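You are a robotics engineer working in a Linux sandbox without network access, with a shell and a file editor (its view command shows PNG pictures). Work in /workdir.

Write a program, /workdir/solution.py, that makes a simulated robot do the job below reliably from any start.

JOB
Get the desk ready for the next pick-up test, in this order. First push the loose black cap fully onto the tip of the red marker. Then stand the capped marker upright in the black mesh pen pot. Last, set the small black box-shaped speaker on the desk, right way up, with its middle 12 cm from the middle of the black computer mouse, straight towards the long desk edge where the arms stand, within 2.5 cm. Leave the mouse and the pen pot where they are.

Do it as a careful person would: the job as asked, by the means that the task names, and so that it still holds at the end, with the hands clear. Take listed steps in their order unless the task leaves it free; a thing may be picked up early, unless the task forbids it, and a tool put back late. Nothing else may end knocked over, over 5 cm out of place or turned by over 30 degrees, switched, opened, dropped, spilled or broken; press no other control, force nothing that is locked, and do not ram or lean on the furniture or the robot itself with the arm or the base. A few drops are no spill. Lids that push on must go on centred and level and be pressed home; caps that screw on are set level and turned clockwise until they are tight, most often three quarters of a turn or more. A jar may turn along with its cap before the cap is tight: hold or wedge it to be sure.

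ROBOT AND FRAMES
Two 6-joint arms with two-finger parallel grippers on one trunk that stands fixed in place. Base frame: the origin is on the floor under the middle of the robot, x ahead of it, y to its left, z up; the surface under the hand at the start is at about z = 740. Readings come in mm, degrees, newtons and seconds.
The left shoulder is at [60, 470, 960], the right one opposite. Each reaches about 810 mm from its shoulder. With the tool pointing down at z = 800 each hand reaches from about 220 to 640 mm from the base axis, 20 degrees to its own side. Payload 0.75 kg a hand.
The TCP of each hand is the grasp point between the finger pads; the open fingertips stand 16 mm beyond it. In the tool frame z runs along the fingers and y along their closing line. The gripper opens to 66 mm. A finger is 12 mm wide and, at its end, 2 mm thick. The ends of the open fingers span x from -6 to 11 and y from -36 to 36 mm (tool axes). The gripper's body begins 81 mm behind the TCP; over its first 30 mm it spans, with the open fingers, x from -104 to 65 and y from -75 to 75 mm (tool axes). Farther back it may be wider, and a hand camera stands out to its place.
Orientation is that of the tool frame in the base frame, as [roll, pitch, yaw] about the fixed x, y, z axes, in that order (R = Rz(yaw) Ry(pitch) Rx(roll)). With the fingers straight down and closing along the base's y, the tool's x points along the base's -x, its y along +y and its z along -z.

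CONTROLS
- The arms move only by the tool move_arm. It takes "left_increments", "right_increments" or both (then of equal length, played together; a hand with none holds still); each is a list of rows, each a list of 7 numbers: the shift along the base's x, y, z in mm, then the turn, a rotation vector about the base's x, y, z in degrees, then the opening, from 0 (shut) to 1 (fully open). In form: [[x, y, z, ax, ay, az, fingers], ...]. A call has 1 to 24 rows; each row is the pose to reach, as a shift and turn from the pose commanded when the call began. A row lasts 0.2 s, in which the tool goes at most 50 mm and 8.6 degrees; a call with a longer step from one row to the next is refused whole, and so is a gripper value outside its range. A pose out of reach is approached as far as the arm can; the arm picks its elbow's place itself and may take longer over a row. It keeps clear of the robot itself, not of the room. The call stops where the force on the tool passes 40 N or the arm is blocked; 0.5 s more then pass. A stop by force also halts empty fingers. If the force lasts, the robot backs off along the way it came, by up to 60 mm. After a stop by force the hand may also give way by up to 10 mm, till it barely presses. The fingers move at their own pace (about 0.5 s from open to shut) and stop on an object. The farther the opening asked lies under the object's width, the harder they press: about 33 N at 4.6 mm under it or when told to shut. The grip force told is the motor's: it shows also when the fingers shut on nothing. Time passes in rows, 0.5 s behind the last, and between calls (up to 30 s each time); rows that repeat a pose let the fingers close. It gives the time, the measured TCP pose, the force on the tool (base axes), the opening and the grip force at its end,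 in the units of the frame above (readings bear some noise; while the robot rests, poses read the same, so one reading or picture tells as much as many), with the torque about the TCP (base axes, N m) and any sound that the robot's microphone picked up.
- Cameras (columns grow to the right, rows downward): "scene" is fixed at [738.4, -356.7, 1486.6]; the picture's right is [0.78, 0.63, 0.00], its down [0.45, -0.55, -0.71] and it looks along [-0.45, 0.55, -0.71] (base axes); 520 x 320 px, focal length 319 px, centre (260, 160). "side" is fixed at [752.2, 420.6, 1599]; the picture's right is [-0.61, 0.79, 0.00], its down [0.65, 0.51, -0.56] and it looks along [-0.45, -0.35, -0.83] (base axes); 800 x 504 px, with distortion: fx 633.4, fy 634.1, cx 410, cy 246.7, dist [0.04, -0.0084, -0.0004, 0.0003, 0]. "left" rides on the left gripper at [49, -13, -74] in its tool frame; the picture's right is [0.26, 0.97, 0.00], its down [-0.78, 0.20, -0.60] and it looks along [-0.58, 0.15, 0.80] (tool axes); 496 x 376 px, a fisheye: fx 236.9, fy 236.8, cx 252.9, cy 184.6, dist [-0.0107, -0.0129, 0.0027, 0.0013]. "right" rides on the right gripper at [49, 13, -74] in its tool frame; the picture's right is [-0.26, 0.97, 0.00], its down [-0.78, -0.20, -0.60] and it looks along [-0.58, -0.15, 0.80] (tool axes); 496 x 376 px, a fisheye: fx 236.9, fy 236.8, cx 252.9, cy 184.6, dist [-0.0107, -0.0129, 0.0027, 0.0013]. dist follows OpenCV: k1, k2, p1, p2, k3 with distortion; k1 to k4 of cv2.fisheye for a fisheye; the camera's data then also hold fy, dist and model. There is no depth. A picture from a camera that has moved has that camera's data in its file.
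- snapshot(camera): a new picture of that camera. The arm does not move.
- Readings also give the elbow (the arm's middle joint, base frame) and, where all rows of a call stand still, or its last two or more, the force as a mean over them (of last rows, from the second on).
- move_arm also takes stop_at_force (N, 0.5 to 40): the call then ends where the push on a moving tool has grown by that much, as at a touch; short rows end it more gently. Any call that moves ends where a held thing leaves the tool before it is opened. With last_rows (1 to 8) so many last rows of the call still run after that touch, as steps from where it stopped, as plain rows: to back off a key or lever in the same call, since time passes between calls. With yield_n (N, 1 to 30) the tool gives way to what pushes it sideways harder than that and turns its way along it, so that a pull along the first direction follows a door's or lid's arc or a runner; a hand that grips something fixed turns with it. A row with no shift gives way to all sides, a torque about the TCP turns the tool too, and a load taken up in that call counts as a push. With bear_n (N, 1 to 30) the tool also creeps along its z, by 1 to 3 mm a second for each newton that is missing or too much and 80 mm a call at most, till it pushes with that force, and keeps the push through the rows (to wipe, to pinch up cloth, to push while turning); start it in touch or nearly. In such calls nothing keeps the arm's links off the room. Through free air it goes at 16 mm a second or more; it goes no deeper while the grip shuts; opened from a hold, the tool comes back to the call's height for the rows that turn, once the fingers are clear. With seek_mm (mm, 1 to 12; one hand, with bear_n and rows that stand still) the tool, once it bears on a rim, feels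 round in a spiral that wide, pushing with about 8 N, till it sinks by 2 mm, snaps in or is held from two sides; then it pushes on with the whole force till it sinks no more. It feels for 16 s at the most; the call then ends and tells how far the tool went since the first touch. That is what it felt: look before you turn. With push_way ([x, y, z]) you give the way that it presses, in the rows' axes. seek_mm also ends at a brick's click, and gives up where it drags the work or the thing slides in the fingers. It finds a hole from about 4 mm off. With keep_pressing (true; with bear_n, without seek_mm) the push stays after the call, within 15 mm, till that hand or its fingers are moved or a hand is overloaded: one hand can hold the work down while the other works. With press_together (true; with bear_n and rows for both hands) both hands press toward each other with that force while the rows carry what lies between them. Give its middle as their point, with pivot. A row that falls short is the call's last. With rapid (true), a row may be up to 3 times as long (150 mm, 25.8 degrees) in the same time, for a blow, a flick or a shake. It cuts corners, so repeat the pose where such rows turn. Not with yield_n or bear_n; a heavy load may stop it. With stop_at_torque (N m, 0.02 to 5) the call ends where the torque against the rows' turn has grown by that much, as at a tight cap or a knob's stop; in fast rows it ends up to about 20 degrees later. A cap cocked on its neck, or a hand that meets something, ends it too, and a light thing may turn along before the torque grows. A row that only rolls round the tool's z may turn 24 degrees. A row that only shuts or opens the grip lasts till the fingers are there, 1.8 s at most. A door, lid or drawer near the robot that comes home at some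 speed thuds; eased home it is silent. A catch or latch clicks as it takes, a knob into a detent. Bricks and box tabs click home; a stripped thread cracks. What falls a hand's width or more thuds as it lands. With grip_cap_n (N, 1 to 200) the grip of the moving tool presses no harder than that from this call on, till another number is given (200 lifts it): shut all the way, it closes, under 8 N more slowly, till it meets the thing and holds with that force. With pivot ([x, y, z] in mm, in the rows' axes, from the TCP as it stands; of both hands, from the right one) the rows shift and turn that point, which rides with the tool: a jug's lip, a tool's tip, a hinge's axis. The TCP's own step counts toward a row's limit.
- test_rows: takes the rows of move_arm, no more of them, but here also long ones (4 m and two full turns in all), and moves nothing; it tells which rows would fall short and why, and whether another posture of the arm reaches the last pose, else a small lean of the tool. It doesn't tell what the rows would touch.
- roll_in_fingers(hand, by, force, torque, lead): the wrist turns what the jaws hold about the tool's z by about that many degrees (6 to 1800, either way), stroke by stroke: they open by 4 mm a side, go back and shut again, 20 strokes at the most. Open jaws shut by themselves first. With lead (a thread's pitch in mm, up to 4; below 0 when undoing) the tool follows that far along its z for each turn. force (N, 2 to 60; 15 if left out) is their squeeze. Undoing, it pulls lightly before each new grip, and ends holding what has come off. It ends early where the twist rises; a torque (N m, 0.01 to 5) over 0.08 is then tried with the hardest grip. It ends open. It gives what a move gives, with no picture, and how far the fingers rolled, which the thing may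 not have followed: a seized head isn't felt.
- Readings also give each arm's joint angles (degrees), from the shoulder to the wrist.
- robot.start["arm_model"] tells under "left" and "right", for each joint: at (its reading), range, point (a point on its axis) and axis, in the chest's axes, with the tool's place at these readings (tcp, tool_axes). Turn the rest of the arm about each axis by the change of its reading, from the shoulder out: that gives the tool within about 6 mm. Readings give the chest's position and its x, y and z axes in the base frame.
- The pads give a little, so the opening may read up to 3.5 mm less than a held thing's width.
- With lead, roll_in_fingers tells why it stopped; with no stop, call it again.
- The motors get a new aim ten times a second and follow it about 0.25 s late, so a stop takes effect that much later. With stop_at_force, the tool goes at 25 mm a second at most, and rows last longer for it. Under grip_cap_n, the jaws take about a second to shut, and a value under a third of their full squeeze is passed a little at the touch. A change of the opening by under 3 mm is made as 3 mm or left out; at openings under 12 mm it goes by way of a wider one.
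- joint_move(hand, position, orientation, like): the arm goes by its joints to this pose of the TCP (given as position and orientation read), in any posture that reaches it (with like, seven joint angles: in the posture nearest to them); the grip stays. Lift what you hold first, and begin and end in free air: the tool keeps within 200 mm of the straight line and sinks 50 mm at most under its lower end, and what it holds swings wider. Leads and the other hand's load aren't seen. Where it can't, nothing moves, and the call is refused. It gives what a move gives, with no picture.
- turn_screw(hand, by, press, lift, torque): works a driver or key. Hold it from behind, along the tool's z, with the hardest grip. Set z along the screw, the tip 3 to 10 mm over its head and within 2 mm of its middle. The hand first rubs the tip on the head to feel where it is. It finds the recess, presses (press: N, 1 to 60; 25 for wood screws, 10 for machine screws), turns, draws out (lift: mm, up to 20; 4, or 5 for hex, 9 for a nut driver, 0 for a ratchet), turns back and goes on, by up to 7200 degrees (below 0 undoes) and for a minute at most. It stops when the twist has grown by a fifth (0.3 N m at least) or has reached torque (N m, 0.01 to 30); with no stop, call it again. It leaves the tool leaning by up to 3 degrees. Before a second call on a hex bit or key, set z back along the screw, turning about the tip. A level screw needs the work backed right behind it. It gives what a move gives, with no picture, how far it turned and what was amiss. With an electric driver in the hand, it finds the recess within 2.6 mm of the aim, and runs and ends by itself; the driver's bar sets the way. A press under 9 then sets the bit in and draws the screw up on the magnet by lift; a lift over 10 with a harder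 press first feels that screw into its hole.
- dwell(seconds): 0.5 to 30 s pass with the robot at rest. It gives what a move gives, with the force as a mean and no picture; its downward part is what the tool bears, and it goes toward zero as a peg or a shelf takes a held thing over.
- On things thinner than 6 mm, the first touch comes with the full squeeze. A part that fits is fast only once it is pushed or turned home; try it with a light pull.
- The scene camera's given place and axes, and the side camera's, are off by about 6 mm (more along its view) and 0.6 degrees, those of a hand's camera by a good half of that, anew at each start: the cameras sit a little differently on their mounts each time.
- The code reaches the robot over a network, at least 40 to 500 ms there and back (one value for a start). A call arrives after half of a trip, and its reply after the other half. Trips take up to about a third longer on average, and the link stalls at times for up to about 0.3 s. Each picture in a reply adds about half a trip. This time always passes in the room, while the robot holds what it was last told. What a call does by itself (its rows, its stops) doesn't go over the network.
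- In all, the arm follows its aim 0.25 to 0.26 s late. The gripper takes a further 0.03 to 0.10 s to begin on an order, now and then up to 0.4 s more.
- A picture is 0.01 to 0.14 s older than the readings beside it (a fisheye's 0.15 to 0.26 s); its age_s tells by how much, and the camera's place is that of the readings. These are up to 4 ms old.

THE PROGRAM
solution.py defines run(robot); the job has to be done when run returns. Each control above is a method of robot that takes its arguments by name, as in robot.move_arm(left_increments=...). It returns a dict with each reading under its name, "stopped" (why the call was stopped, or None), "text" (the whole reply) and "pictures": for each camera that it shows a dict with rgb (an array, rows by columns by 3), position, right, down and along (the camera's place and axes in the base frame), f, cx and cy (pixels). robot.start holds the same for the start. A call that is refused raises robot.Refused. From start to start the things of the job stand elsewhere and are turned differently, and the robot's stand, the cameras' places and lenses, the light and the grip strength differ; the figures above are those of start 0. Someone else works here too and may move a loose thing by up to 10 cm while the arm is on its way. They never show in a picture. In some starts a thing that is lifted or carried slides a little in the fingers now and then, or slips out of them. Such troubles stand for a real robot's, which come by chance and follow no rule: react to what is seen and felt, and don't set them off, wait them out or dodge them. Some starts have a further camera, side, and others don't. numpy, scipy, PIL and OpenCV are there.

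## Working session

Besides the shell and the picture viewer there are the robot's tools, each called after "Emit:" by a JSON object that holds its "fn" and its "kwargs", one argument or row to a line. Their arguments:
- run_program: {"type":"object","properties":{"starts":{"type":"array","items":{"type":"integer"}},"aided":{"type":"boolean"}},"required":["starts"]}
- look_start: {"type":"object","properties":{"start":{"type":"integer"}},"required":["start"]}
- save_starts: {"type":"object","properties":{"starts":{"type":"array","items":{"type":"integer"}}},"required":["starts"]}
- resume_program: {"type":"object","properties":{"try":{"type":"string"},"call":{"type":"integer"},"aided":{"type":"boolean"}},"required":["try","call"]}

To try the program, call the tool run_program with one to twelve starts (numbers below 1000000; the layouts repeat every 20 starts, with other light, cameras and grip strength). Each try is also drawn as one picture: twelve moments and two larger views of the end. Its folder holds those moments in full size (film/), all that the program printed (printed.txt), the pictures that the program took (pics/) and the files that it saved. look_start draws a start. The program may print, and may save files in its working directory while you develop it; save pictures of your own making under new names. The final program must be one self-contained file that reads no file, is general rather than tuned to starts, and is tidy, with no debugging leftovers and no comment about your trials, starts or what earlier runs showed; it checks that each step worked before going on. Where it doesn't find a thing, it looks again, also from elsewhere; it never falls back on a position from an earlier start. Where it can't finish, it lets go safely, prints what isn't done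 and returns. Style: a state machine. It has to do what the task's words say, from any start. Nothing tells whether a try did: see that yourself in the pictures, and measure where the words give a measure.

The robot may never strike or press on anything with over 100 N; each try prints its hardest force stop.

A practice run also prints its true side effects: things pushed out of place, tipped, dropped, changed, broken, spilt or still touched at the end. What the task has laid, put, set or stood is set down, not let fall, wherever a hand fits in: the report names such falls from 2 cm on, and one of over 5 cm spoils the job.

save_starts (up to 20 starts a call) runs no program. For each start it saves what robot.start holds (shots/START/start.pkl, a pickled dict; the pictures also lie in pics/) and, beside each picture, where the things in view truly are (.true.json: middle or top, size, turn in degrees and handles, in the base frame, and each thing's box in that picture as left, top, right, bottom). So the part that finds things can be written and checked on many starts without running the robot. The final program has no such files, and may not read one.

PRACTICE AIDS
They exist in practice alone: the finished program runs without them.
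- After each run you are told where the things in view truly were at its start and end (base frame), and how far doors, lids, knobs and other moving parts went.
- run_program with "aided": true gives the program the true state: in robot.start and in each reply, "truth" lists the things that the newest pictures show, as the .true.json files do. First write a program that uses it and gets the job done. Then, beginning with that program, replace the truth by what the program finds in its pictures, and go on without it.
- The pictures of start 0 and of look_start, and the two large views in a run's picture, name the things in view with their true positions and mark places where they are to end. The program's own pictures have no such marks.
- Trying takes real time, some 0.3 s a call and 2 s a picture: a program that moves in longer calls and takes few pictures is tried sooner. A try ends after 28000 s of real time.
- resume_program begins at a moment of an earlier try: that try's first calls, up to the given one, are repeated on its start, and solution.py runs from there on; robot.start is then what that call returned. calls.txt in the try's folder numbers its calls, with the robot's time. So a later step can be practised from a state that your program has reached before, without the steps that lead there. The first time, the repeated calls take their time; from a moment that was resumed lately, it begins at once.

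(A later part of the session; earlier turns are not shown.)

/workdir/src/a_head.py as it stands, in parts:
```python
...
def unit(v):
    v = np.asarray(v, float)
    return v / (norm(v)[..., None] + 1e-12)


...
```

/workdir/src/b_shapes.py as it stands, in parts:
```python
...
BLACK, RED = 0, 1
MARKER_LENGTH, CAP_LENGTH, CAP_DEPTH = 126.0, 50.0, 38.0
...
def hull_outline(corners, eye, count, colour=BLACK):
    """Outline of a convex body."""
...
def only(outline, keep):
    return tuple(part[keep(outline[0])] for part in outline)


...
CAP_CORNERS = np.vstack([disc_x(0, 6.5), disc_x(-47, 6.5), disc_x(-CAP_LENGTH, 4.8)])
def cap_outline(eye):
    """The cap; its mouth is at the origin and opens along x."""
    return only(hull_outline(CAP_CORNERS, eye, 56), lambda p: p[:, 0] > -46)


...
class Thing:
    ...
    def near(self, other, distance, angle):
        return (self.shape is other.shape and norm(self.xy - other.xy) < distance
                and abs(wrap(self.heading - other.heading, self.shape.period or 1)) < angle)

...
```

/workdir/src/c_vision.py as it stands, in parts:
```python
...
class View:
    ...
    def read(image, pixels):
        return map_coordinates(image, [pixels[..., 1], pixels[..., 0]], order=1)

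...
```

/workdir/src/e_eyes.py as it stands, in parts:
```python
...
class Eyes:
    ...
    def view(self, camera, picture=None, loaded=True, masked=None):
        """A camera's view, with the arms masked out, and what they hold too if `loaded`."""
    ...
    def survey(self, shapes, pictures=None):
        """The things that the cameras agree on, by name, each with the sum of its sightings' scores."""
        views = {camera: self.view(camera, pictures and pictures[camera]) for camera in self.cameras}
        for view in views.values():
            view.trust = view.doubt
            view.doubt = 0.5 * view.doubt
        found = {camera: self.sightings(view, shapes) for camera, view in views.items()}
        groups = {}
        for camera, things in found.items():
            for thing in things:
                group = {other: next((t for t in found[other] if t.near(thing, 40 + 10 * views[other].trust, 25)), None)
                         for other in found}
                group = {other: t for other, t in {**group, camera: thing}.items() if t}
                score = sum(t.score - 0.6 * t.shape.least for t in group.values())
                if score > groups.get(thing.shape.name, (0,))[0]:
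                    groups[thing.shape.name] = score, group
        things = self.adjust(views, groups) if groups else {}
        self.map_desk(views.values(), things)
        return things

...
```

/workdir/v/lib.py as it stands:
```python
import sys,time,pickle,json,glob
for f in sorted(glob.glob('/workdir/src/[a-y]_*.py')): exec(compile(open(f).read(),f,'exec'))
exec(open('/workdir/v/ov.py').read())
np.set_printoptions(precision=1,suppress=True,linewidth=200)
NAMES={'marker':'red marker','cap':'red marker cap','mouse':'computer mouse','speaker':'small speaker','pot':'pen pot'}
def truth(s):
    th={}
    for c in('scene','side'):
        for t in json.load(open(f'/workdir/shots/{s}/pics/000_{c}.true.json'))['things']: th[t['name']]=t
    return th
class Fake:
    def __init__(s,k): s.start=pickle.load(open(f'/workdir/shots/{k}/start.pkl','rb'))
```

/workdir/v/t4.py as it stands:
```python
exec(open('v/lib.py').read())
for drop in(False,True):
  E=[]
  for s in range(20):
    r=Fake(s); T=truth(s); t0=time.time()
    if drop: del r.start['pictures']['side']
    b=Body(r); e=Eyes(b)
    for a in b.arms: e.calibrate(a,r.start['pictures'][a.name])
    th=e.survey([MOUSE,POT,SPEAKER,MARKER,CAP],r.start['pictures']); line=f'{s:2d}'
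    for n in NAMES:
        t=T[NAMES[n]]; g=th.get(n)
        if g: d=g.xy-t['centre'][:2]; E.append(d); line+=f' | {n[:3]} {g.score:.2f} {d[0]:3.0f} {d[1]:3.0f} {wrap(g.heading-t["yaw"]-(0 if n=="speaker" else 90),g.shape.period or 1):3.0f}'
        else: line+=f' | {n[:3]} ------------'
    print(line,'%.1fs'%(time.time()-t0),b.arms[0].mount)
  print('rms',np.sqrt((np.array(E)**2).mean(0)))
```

```bash
cd /workdir; python3 - <<'EOF'
s=open('src/b_shapes.py').read()
s=s.replace('''    """The cap; its mouth is at the origin and opens along x."""
    return only(hull_outline(CAP_CORNERS, eye, 56), lambda p: p[:, 0] > -46)
''','''    """The cap; its mouth is at the origin and opens along x, and its closed end bears a red disc."""
    points, normals, colours = hull_outline(CAP_CORNERS, eye, 56)
    if unit(eye + CAP_LENGTH * X)[0] < -0.3:
        colours[points[:, 0] < 0.3 - CAP_LENGTH] = RED
    return points, normals, colours
''')
open('src/b_shapes.py','w').write(s)
s=open('src/e_eyes.py').read()
s=s.replace('''        for view in views.values():
            view.trust = view.doubt
            view.doubt = 0.5 * view.doubt
''','')
s=s.replace("t.near(thing, 40 + 10 * views[other].trust, 25)","t.near(thing, 45 + 10 * views[other].doubt, 25)")
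open('src/e_eyes.py','w').write(s)
EOF
python3 v/t4.py | cut -c1-135
```

```text
 0 | mar 1.29  -3  -3  -0 | cap 0.58  -4  -3  -0 | mou 1.09  -4  -1   1 | spe 1.48  -4  -4  -1 | pot 1.18  -2  -3  -0 4.1s [-2.1 -1.   
 1 | mar 1.66   5  -4   0 | cap 1.29   5  -4   0 | mou 1.60   5  -3   2 | spe 1.44   4  -3   0 | pot 1.07   4  -3   0 4.6s [-2.7  2.   
 2 | mar 1.50   6  -3   0 | cap 0.91   5  -3   0 | mou 1.53   5  -3   0 | spe 1.55   5  -2  -0 | pot 1.19   5  -2  -0 4.7s [-0.3  0.  -
 3 | mar 0.92   5  -3   0 | cap 1.08   4  -3  -0 | mou 1.21   3  -2   1 | spe 1.30   3  -3   2 | pot 1.27   4  -3   0 4.9s [ 4.1 -0.2 -
 4 | mar 1.33   7  -2   0 | cap 0.72   6  -2   0 | mou 1.07   6  -2   2 | spe 1.42   7  -3  -1 | pot 1.31   6  -1   0 4.2s [ 2.6 -0.6 -
 5 | mar 1.26   5  -0  -0 | cap 0.68   4   0   0 | mou 1.25   4   1   2 | spe 1.52   3  -0   0 | pot 1.29   4  -0   0 4.4s [ 1.4 -3.9  
 6 | mar 1.83   7  -5  -0 | cap 1.09   7  -5   0 | mou 1.20   7  -5   1 | spe 1.86   7  -4   1 | pot 0.91   5  -3   0 4.8s [ 1.8 -1.  -
 7 | mar 1.81   3   1   0 | cap 1.01   2   1  -0 | mou 1.67   2   2   2 | spe 1.45   2   1   1 | pot 0.90   1   1   0 4.2s [ 1.8  0.2 -
 8 | mar 0.99   1   0  -0 | cap 0.92   1  -0  -0 | mou 1.47   1   1   2 | spe 1.25   1  -1   1 | pot 1.06   2  -0   0 4.3s [-2.   3.4 -
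 9 | mar 1.62   4  -2  -0 | cap 0.73   3  -2  -0 | mou 0.92   3  -1   0 | spe 0.84   3  -2   1 | pot 1.01   3  -1   0 4.1s [ 0.3 -0.6  
10 | mar 1.98   0   1   0 | cap 1.21  -1   0   0 | mou 1.73  -1   1   1 | spe 1.85  -1   1   0 | pot 1.01  -0   1   0 4.4s [-0.9 -1.1 -
11 | mar 2.02   7   2   1 | cap 1.43   7   2   0 | mou 1.74   7   1   1 | spe 1.70   6   2   1 | pot 1.30   4   2  -0 4.9s [-3.4  1.8  
12 | mar 1.55   3  -3   1 | cap 1.00   2  -2  -0 | mou 1.17   1  -1   3 | spe 0.94   1  -2   0 | pot 1.09  -0  -2  -0 4.5s [-3.4  0.4  
13 | mar 1.39   2  -2  -0 | cap 0.98   2  -2   0 | mou 1.22   1  -1   0 | spe 1.24   1  -3   0 | pot 0.96   2  -2   0 4.4s [-8.1  1.2  
14 | mar 1.83  -3   0   0 | cap 0.75  -3   0  -0 | mou 1.87  -3   2   2 | spe 1.99  -3  -1   0 | pot 1.39  -2  -0   0 4.6s [ 2.1  0.2 -
15 | mar 1.23  -0   4   0 | cap 1.34  -1   4   0 | mou 1.88   0   5   1 | spe 1.74  -2   4   1 | pot 1.39  -2   4   0 4.6s [ 2.5 -2.1 -
16 | mar 0.95   3  -5   0 | cap 1.22   3  -5   0 | mou 1.40   3  -4   2 | spe 1.49   3  -5   3 | pot 1.20   3  -5  -0 4.4s [-0.9  1.1  
17 | mar 1.46   4  -4   0 | cap 0.83   5  -4   0 | mou 1.02   7  -5 -178 | spe 1.44   5  -3  -0 | pot 1.09   2  -3   0 4.4s [-0.2 -0.2 
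18 | mar 1.58   4   2  -0 | cap 0.56   3   1   0 | mou 1.48   4   2   1 | spe 1.41   2   2   1 | pot 1.27   3   2   0 4.5s [ 1.4 -2.5 -
19 | mar 1.37  -1   0  -0 | cap 1.14  -1  -1  -0 | mou 1.39  -2   1   0 | spe 1.17   0   0  -0 | pot 1.22   1   1  -0 4.5s [-2.1  0.7  
rms [3.9 2.6]
 0 | mar 0.76  -4  -2  -0 | cap 0.23  -4  -3  -0 | mou 0.82  -4  -1   1 | spe 0.93  -4  -4  -4 | pot 0.83  -1  -2  -0 2.9s [-2.1 -1.   
 1 | mar 1.10   4  -5   1 | cap 0.71   4  -5  -0 | mou 1.14   4  -4   2 | spe 0.83   1  -3   1 | pot 0.79   3  -5  -0 3.4s [-2.7  2.   
 2 | mar 0.93   6  -3  -0 | cap 0.48   5  -3  -0 | mou 1.08   4  -3   0 | spe 0.92   5  -2  -4 | pot 0.88   5  -2  -0 3.3s [-0.3  0.  -
 3 | mar 0.42   6  -1   0 | cap 0.60   5  -1  -0 | mou 0.78   4  -1   2 | spe 0.78   3  -3   2 | pot 1.05   5  -1  -0 3.4s [ 4.1 -0.2 -
 4 | mar 0.70   9  -5  -0 | cap 0.21   7  -5  -0 | mou 0.62   6  -5  -0 | spe 0.84   9  -6  -0 | pot 1.06   7  -3  -0 3.0s [ 2.6 -0.6 -
 5 | mar 0.83   6  -2   0 | cap 0.30   6  -1  -0 | mou 0.87   6  -1   2 | spe 0.97   5  -2   2 | pot 1.03   5  -1  -0 3.1s [ 1.4 -3.9  
 6 | mar 1.41   9  -8  -0 | cap 0.75  10  -8   0 | mou 0.76  10 -10   1 | spe 1.28   9  -6   0 | pot 0.73   8  -5   0 3.6s [ 1.8 -1.  -
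 7 | mar 1.32   5  -0   1 | cap 0.74   3  -1   0 | mou 1.33   4  -1   2 | spe 0.89   3  -0   2 | pot 0.64   1  -1   0 3.2s [ 1.8  0.2 -
 8 | mar 0.43   3   1  -0 | cap 0.57   1   0   0 | mou 1.12   1   1   1 | spe 0.69   1  -1   2 | pot 0.90   2   0   0 3.3s [-2.   3.4 -
 9 | mar 1.07   5  -1  -0 | cap 0.24   4  -1   0 | mou 0.92   4  -1   0 | spe 0.52   4  -1   0 | pot 0.71   4   1   0 3.0s [ 0.3 -0.6  
10 | mar 1.44  -1  -0  -0 | cap 0.76  -2  -1   0 | mou 1.32  -2   0   1 | spe 1.29  -3  -1   0 | pot 0.72  -0  -1   0 3.0s [-0.9 -1.1 -
11 | mar 1.51   8   1   1 | cap 0.94   7   3  -0 | mou 1.41   8   1   1 | spe 1.23   6   2   1 | pot 1.00   4   1  -0 3.5s [-3.4  1.8  
12 | mar 1.10   5  -3   0 | cap 0.65   5  -2   0 | mou 0.80   4   0   2 | spe 0.48   3  -1   1 | pot 0.91  -1  -1   0 3.2s [-3.4  0.4  
13 | mar 0.86   2  -4   0 | cap 0.57   2  -3  -0 | mou 0.80   2  -2   2 | spe 0.74   1  -4  -0 | pot 0.71   2  -4  -0 3.2s [-8.1  1.2  
14 | mar 1.25  -6  -0  -0 | cap 0.33  -6  -0   0 | mou 1.42  -6   1   1 | spe 1.51  -5  -2   0 | pot 1.13  -3  -0   0 3.4s [ 2.1  0.2 -
15 | mar 0.90  -0   4  -0 | cap 1.00  -1   3   0 | mou 1.50  -0   4   1 | spe 1.23  -1   4   1 | pot 1.14  -1   4   0 3.4s [ 2.5 -2.1 -
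16 | mar 0.49   3  -4   1 | cap 0.79   4  -4   0 | mou 0.97   4  -3   3 | spe 0.96   3  -5   3 | pot 0.89   2  -5   0 3.0s [-0.9  1.1  
17 | mar 0.96   7  -1  -0 | cap 0.46   9  -1   0 | mou 0.83  10  -2 -178 | spe 0.88   9   1  -0 | pot 0.86   4   1   0 3.2s [-0.2 -0.2 
18 | mar 1.08   4  -0  -0 | cap 0.31   2  -1  -0 | mou 1.09   2   0   1 | spe 0.90   1  -1   1 | pot 0.96   3  -0  -0 3.6s [ 1.4 -2.5 -
19 | mar 0.74  -3  -4  -1 | cap 0.60  -3  -5   0 | mou 0.95  -3  -3  -0 | spe 0.64  -0  -5   1 | pot 0.90   1  -4   0 3.2s [-2.1  0.7  
rms [4.9 3.1]
```

```bash
cd /workdir; ls; ls src v dev runs; wc -l src/*.py; cat src/a_head.py src/b_shapes.py
```

```text
crop.py
dev
mont.py
pics
runs
shots
solution.py
src
start0
tabul.py
v
dev:
a1.py
a2.py
a3.py
a4.py
a5.py
arm.py
base.py
e1.py
e2.py
e3.py
e4.py
e5.py
e6.py
e7.py
e8.py
e9.py
geo.py
join.py

runs:
002_start0
003_start0
003_start3
004_start3
005_start3
006_start3
007_start3
008_start3
009_start3
010_start3

src:
a_head.py
b_shapes.py
c_vision.py
d_arm.py
e_eyes.py

v:
a.png
b.png
c.png
lib.py
o0.png
o1.png
o1.py
o2.py
o5.png
o7.png
ov.py
t1.py
t2.py
t3.py
t4.py
   70 src/a_head.py
  177 src/b_shapes.py
  187 src/c_vision.py
  301 src/d_arm.py
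  137 src/e_eyes.py
  872 total
"""Cap the red marker, stand it in the pen pot and set the speaker down before the mouse.

Lengths are in mm, angles in degrees and forces in N, in the base frame unless said otherwise.
"""
from dataclasses import dataclass, field, replace

import cv2
import numpy as np
from scipy.ndimage import map_coordinates
from scipy.optimize import least_squares
from scipy.spatial.transform import Rotation

DESK = 740.0
WORK_AREA = np.array([[200.0, -400.0], [800.0, 460.0]])
X, Y, Z = np.eye(3)


# ---------------------------------------------------------------- geometry

def norm(v):
    return np.linalg.norm(v, axis=-1)


def unit(v):
    v = np.asarray(v, float)
    return v / (norm(v)[..., None] + 1e-12)


def dot(a, b):
    return (a * b).sum(-1)


def turn(vector):
    """Rotation matrices of rotation vectors."""
    vector = np.asarray(vector, float)
    matrices = Rotation.from_rotvec(vector.reshape(-1, 3), degrees=True).as_matrix()
    return matrices.reshape(vector.shape + (3,))


def about(axis, angle):
    return turn(np.asarray(angle, float)[..., None] * axis)


def turn_vector(matrix):
    return Rotation.from_matrix(matrix).as_rotvec(degrees=True)


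def apply(matrix, vector):
    return (matrix @ np.asarray(vector, float)[..., None])[..., 0]


def inverse(matrix):
    return np.swapaxes(matrix, -1, -2)


def frame(x, y):
    """Axes with the given x and with y as near to the given one as it can be."""
    x, y = np.broadcast_arrays(unit(x), y)
    y = unit(y - x * dot(x, y)[..., None])
    return np.stack([x, y, np.cross(x, y)], -1)


def grid(*ranges):
    return np.stack(np.meshgrid(*ranges, indexing='ij'), -1).reshape(-1, len(ranges)).astype(float)


def wrap(angle, period=360):
    return (angle + period / 2) % period - period / 2


# ---------------------------------------------------------------- shapes
# An outline is what an eye sees of a shape's rim: points, outward normals and the colour inside.

BLACK, RED = 0, 1
MARKER_LENGTH, CAP_LENGTH, CAP_DEPTH = 126.0, 50.0, 38.0
POT_RADIUS, POT_HEIGHT = 40.0, 98.0


def ring(radius, count=24):
    angles = np.linspace(0, 2 * np.pi, count, endpoint=False)
    return radius * np.stack([np.cos(angles), np.sin(angles)], -1)


def disc_x(x, radius):
    return np.insert(ring(radius), 0, x, axis=1)


def disc_z(z, radius):
    return np.insert(ring(radius, 36), 2, z, axis=1)


def hull_outline(corners, eye, count, colour=BLACK):
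    """Outline of a convex body."""
    middle = corners.mean(0)
    axes = frame(middle - eye, [0.31, 0.83, 0.47])
    seen = (corners - eye) @ axes
    flat = 100 * seen[:, 1:] / seen[:, :1]
    order = cv2.convexHull(flat.astype(np.float32), returnPoints=False)[:, 0]
    order = np.append(order, order[0])
    lengths = np.append(0, np.cumsum(norm(np.diff(flat[order], axis=0))))
    along = (np.arange(count) + 0.5) * lengths[-1] / count
    side = np.searchsorted(lengths, along) - 1
    tangents = corners[order[side + 1]] - corners[order[side]]
    points = corners[order[side]] + tangents * ((along - lengths[side]) / np.diff(lengths)[side])[:, None]
    normals = unit(np.cross(tangents, points - eye))
    return points, normals * np.sign(dot(normals, points - middle))[:, None], np.full(count, colour)


def joined(*outlines):
    return tuple(np.concatenate(part) for part in zip(*outlines))


def only(outline, keep):
    return tuple(part[keep(outline[0])] for part in outline)


def marker_outline(eye):
    """The red parts of the marker; its tip is at the origin and points along x."""
    across = unit(np.cross(X, eye))
    facing = np.cross(across, X)
    back = np.r_[3:37:3, 41:57:3, 91:121:3].astype(float)
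    radius = np.interp(back, [0, 9, 10, 19, 37.9, 38, 88, 121], [0.7, 2.0, 2.4, 4.2, 4.7, 6, 6, 4.8])
    parts = [(-back[:, None] * X + side * radius[:, None] * across, np.tile(side * across, (len(back), 1)))
             for side in (-1, 1)]
    angles = np.radians([55, 72, 90, 108, 125])[:, None]
    for x, size, outward in ((0, 0.5, 1), (-58, 6, -1), (-87.5, 6, 1), (-121.5, 4.8, -1)):
        points = x * X + size * (np.cos(angles) * across + np.sin(angles) * facing)
        parts.append((points, np.tile(outward * X, (len(points), 1))))
    points, normals = joined(*parts)
    return points, normals, np.full(len(points), RED)


CAP_CORNERS = np.vstack([disc_x(0, 6.5), disc_x(-47, 6.5), disc_x(-CAP_LENGTH, 4.8)])


def cap_outline(eye):
    """The cap; its mouth is at the origin and opens along x, and its closed end bears a red disc."""
    points, normals, colours = hull_outline(CAP_CORNERS, eye, 56)
    if unit(eye + CAP_LENGTH * X)[0] < -0.3:
        colours[points[:, 0] < 0.3 - CAP_LENGTH] = RED
    return points, normals, colours


def capped_outline(eye):
    """The marker with the cap on, in the marker's axes."""
    points, normals, colours = cap_outline((eye + CAP_DEPTH * X) * [-1, -1, 1])
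    cap = points * [-1, -1, 1] - CAP_DEPTH * X, normals * [-1, -1, 1], colours
    return joined(only(marker_outline(eye), lambda p: p[:, 0] < -CAP_DEPTH),
                  only(cap, lambda p: p[:, 0] > 2 - CAP_DEPTH))


def mouse_corners():
    sections = [(-53, 6, 10), (-48, 17, 19), (-38, 26, 29), (-22, 31, 37), (-5, 31, 39), (15, 30, 36),
                (35, 28, 29), (47, 23, 22), (53, 14, 17)]
    arch = [(1, 0.05), (1, 0.35), (0.85, 0.68), (0.5, 0.92), (0.15, 1)]
    return np.array([(x, side * width * a, height * b)
                     for x, width, height in sections for a, b in arch for side in (-1, 1)])


MOUSE_CORNERS = mouse_corners()
SPEAKER_CORNERS = grid([-22.5, 22.5], [-17, 17], [0, 19])


def mouse_outline(eye):
    return hull_outline(MOUSE_CORNERS, eye, 60)


def speaker_outline(eye):
    return hull_outline(SPEAKER_CORNERS, eye, 48)


def pot_outline(eye):
    return joined(hull_outline(np.vstack([disc_z(0, 39.5), disc_z(4, 39.5)]), eye, 44),
                  hull_outline(disc_z(POT_HEIGHT - 1.5, POT_RADIUS), eye, 36))


def finger_outline(eye):
    """The edges of the fully open fingers, in the tool's axes."""
    edges = [((7.4, 34, 16.8), (15.5, 50, -22), 16, X), ((7.4, 32.7, 16.8), (-2.3, 32.7, 16.8), 5, Z),
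             ((-2.3, 32.7, 16.8), (-18.9, 37, -35), 14, -X)]
    parts = []
    for mirror in ([1, 1, 1], [1, -1, 1]):
        for start, end, count, outward in edges:
            points = np.linspace(start, end, count + 2)[1:-1] * mirror
            normals = unit(np.cross(points[-1] - points[0], points - eye))
            parts.append((points, normals * np.sign(normals @ outward)[:, None], np.full(count, BLACK)))
    return joined(*parts)


@dataclass(frozen=True, eq=False)
class Shape:
    """A thing in one way of resting on the desk."""
    name: str
    outline: object
    size: tuple                 # length along its heading, width, height
    rounding: float             # of its corners, seen from above
    period: float               # it looks the same after this turn; 0 if it is round
    least: float                # score that a sighting needs
    probe: tuple                # a point on it that has the colour below
    colour: int = BLACK
    origin: tuple = (0, 0, 0)   # of its outline, from the desk under its middle
    axes: np.ndarray = field(default_factory=lambda: np.eye(3))

    def pose(self, base, heading):
        rest = about(Z, heading)
        return rest @ self.axes, base + apply(rest, self.origin)


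MARKER = Shape('marker', marker_outline, (126, 12, 12), 6, 360, 0.38, (20, 0, 6), RED, (63, 0, 6))
CAPPED = Shape('marker', capped_outline, (138, 13, 13), 6, 360, 0.38, (-45, 0, 6), RED, (57, 0, 6))
CAP = Shape('cap', cap_outline, (14, 14, 50), 7, 0, 0.5, (0, 0, 20), axes=frame(-Z, Y))
FALLEN_CAP = Shape('cap', cap_outline, (50, 14, 14), 6, 360, 0.5, (0, 0, 6), origin=(25, 0, 6.5))
MOUSE = Shape('mouse', mouse_outline, (106, 62, 39), 22, 360, 0.46, (0, 24, 10))
SPEAKER = Shape('speaker', speaker_outline, (46, 35, 20), 2, 180, 0.42, (19, 13, 15))
POT = Shape('pot', pot_outline, (80, 80, POT_HEIGHT), 40, 0, 0.27, (0, 0, 3))
FULL_POT = replace(POT, size=(90, 90, 142), rounding=45)


@dataclass(eq=False)
class Thing:
    """A shape at a place on the desk, with its score and the camera's skew where it was seen."""
    shape: Shape
    base: np.ndarray
    heading: float
    score: float = 1.0
    skew: np.ndarray = field(default_factory=lambda: np.zeros(3))

    @property
    def xy(self):
        return self.base[:2]

    def pose(self):
        return self.shape.pose(self.base, self.heading)

    def near(self, other, distance, angle):
        return (self.shape is other.shape and norm(self.xy - other.xy) < distance
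                and abs(wrap(self.heading - other.heading, self.shape.period or 1)) < angle)

    def distance(self, points):
        """From points to the upright prism that holds the thing."""
        size, rounding = np.array(self.shape.size), self.shape.rounding
        local = (points - np.append(self.xy, DESK)) @ about(Z, self.heading)
        beside = norm(np.maximum(abs(local[..., :2]) - size[:2] / 2 + rounding, 0)) - rounding
        above = local[..., 2] - size[2]
        return np.hypot(np.maximum(beside, 0), np.maximum(above, 0)) + np.minimum(np.maximum(beside, above), 0)
```

```bash
cd /workdir; cat src/c_vision.py
```

```text
# ---------------------------------------------------------------- vision

class View:
    """One picture, as maps of what is black, what is red and what the robot does not hide.

    The camera may truly be turned about `pivot`; `skew` is the best guess of that turn.
    """

    def __init__(self, picture, shift=np.zeros(3), pivot=None, skew=np.zeros(3), doubt=0.0):
        self.eye = np.array(picture['position'], float) + shift
        self.axes = frame(picture['right'], np.array(picture['down'], float))
        self.focal = np.array([picture['f'], picture.get('fy', picture['f'])], float)
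        self.centre = np.array([picture['cx'], picture['cy']], float)
        self.fisheye = picture.get('model') == 'fisheye'
        self.dist = np.array(picture.get('dist', np.zeros(5)), float)
        self.pivot = self.eye if pivot is None else pivot
        self.skew, self.doubt = skew, doubt
        rgb = cv2.GaussianBlur(np.asarray(picture['rgb'], np.float32), (0, 0), 0.6)
        red, green, blue = np.moveaxis(rgb, -1, 0)
        value = rgb.max(-1)
        redness = (red - np.maximum(green, blue)) / (red + green + 25)
        wood = (red > 1.12 * blue) & (redness < 0.22) & (value > 0.55 * np.percentile(value, 97))
        bright, tint = (np.median(value[wood]), np.median(redness[wood])) if wood.sum() > 500 else (190.0, 0.08)
        self.maps = [np.clip((0.72 - value / bright) / 0.42, 0, 1), np.clip((redness - tint - 0.07) / 0.28, 0, 1)]
        self.open = np.zeros(value.shape, np.float32)
        self.open[1:-1, 1:-1] = 1
        if self.fisheye:
            rows, columns = np.indices(value.shape)
            self.open[np.hypot(columns - self.centre[0], rows - self.centre[1]) > 1.03 * self.focal[0]] = 0

    def project(self, points):
        v = (points - self.eye) @ self.axes
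        k = self.dist
        if self.fisheye:
            radius = np.hypot(v[..., 0], v[..., 1]) + 1e-9
            angle = np.arctan2(radius, v[..., 2])
            a = np.minimum(angle, 1.4) ** 2
            flat = v[..., :2] * (angle * (1 + a * (k[0] + a * (k[1] + a * (k[2] + a * k[3])))) / radius)[..., None]
        else:
            x, y = np.moveaxis(v[..., :2] / np.maximum(v[..., 2:], 1), -1, 0)
            r = np.minimum(x * x + y * y, 2)
            gain = 1 + r * (k[0] + r * (k[1] + r * k[4]))
            flat = np.stack([x * gain + 2 * k[2] * x * y + k[3] * (r + 2 * x * x),
                             y * gain + k[2] * (r + 2 * y * y) + 2 * k[3] * x * y], -1)
        return flat * self.focal + self.centre

    def unskew(self, axes, origin, skew):
        """Where a true pose appears to be, if the camera is truly turned by `skew`."""
        back = turn(-skew)
        return back @ axes, self.pivot + apply(back, origin - self.pivot)

    def hide(self, centres, radii):
        """Mark what lies behind these spheres as not seen."""
        depths = (centres - self.eye) @ self.axes[:, 2]
        ranges = norm(centres - self.eye)
        for pixel, radius, depth, far in zip(self.project(centres), radii, depths, ranges):
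            if depth > 0.3 * far and far > 1.5 * radius:
                size = self.focal[0] * radius / (far if self.fisheye else depth)
                cv2.circle(self.open, (int(pixel[0]), int(pixel[1])), int(size + 1.5), 0, -1)

    @staticmethod
    def read(image, pixels):
        return map_coordinates(image, [pixels[..., 1], pixels[..., 0]], order=1)

    def colour_at(self, colours, pixels):
        """Each outline point's own colour; the points run along the second last axis of `pixels`."""
        values = np.zeros(pixels.shape[:-1])
        for colour in np.unique(colours):
            values[..., colours == colour] = self.read(self.maps[colour], pixels[..., colours == colour, :])
        return values

    def across(self, points, normals):
        """Pixels of outline points, the outward way in the picture, and the pixels per mm."""
        pixels = self.project(points)
        return pixels, unit(self.project(points + 0.1 * normals) - pixels), self.focal[0] / norm(points - self.eye)

    def match(self, points, normals, colours, band):
        """How well outlines part the colour within them from its lack without: 1 at best."""
        pixels, outward, scale = self.across(points, normals)
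        step = outward * np.maximum(band * scale, 1.0)[..., None]
        inner, outer = pixels - 0.8 * step, pixels + 1.3 * step
        seen = self.read(self.open, inner) * self.read(self.open, outer)
        contrast = self.colour_at(colours, inner) - self.colour_at(colours, outer)
        return (seen * contrast).sum(-1) / np.maximum(seen.sum(-1), 0.7 * len(colours))

    def edges(self, points, normals, colours, reach):
        """For outline points: pixel, outward way, how far out the colour's edge lies, and its strength."""
        pixels, outward, scale = self.across(points, normals)
        reach = max(2.0, reach * np.median(scale))
        steps = np.arange(-int(reach) - 3, int(reach) + 3.1, 0.5)
        lines = pixels + steps[:, None, None] * outward
        fall = -np.gradient(self.colour_at(colours, lines), axis=0) * (self.read(self.open, lines) > 0.9)
        smooth = cv2.GaussianBlur(fall, (1, 9), 0, sigmaY=1.5)
        best = np.argmax(smooth * np.exp(-0.7 * (steps[:, None] / reach) ** 2), axis=0)
        near = np.maximum(fall, 0) * (abs(steps[:, None] - steps[best]) < 2.1)
        strength = near.sum(0)
        offset = (near * steps[:, None]).sum(0) / (strength + 1e-9)
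        usable = self.read(self.open, pixels) * self.read(self.open, pixels + offset[:, None] * outward)
        return pixels, outward, offset, np.clip((strength - 0.2) / 0.4, 0, 1) * (usable > 0.9)


def placed(view, outline, axes, origin):
    """An outline in the base frame; of many poses, the rim that the middle one shows is used for all."""
    middle = axes.size // 18
    points, normals, colours = outline((view.eye - origin.reshape(-1, 3)[middle]) @ axes.reshape(-1, 3, 3)[middle])
    return points @ inverse(axes) + origin[..., None, :], normals @ inverse(axes), colours


@dataclass
class Sight:
    """An outline in a view, with the function that turns parameters into its axes and origin."""
    view: View
    outline: object
    pose: object

    def score(self, values, band=1.8):
        return self.view.match(*placed(self.view, self.outline, *self.pose(values)), band)


def search(sights, values, indices, *ranges):
    """The parameters that fit best of all on a grid around the given ones."""
    steps = grid(*ranges)
    trials = np.tile(values, (len(steps), 1))
    trials[:, indices] += steps
    return trials[np.argmax(sum(sight.score(trials, 3) for sight in sights) - 0.002 * norm(steps))]


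def fit(sights, prior, spread, first=None, reaches=(6, 4, 3, 2, 1.5, 1.5)):
    """Adjust parameters till the outlines lie on the pictures' edges; gives them and their covariance."""
    count, extra = len(prior), len(sights)
    values = np.array(prior if first is None else first, float)
    stiffness = 4 * np.eye(count + extra)
    stiffness[:count, :count] = np.linalg.inv(spread)
    nudges = 0.01 * np.vstack([np.zeros(count), np.eye(count)])
    for reach in reaches:
        parts = []
        for sight, blur in zip(sights, np.eye(extra)):
            points, normals, colours = placed(sight.view, sight.outline, *sight.pose(values + nudges))
            pixels, outward, offset, weight = sight.view.edges(points[0], normals[0], colours, reach)
            slopes = dot(sight.view.project(points[1:]) - pixels, outward).T / 0.01
            parts.append((np.hstack([slopes, np.tile(blur, (len(slopes), 1))]), offset, weight))
        slopes, offset, weight = joined(*parts)
        pull = stiffness @ np.append(prior - values, np.zeros(extra))
        step = np.zeros(count + extra)
        for softness in (2 * reach, reach, 0.7 * reach, 0.7 * reach):
            trust = 0.7 * weight / (1 + ((offset - slopes @ step) / softness) ** 2) ** 2
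            normal = slopes.T @ (slopes * trust[:, None]) + stiffness
            step = np.linalg.solve(normal, slopes.T @ (trust * offset) + pull)
        values += step[:count]
    return values, np.linalg.inv(normal)[:count, :count]


def refine(view, thing):
    """Fit a thing's place, heading and height, and the camera's skew, to one view."""
    shape = thing.shape
    sight = Sight(view, shape.outline, lambda v: view.unskew(*shape.pose(v[..., :3], v[..., 3]), v[..., 4:]))
    doubt = np.array([80, 80, 1.1 * view.doubt, 30, *[view.doubt] * 3]) + 0.01
    values, _ = fit([sight], np.r_[thing.xy, DESK, thing.heading, view.skew], np.diag(doubt ** 2))
    return Thing(shape, values[:3], values[3] if shape.period else 0.0, float(sight.score(values)), values[4:])


def find(view, shape, area=WORK_AREA, count=3):
    """The places within an area where a shape fits one view best, the best first."""
    spots = grid(*[np.arange(low, high, 5) for low, high in area.T], [DESK])
    tiles = (spots[:, :2] - area[0]) // 100 @ [1, 100]
    colour = view.maps[shape.colour] * view.open
    trials = []
    for heading in np.arange(0, shape.period or 1, 10 if shape.size[0] > 120 else 15):
        probes = view.unskew(np.eye(3), spots + about(Z, heading) @ shape.probe, view.skew)[1]
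        likely = view.read(colour, view.project(probes)) > 0.4
        for tile in np.unique(tiles[likely]):
            bases = spots[likely & (tiles == tile)]
            poses = view.unskew(*shape.pose(bases, np.full(len(bases), heading)), view.skew)
            points, normals, colours = placed(view, shape.outline, *poses)
            scores = view.match(points[:, ::2], normals[:, ::2], colours[::2], 3.5)
            trials += [Thing(shape, bases[k], heading, scores[k]) for k in np.argsort(-scores)[:3]]
    seeds = []
    for trial in best_first(trials):
        if trial.score > 0.15 and len(seeds) < count and not any(trial.near(seed, 20, 50) for seed in seeds):
            seeds.append(trial)
    return best_first(refine(view, seed) for seed in seeds)


def best_first(things):
    return sorted(things, key=lambda thing: -thing.score)
```

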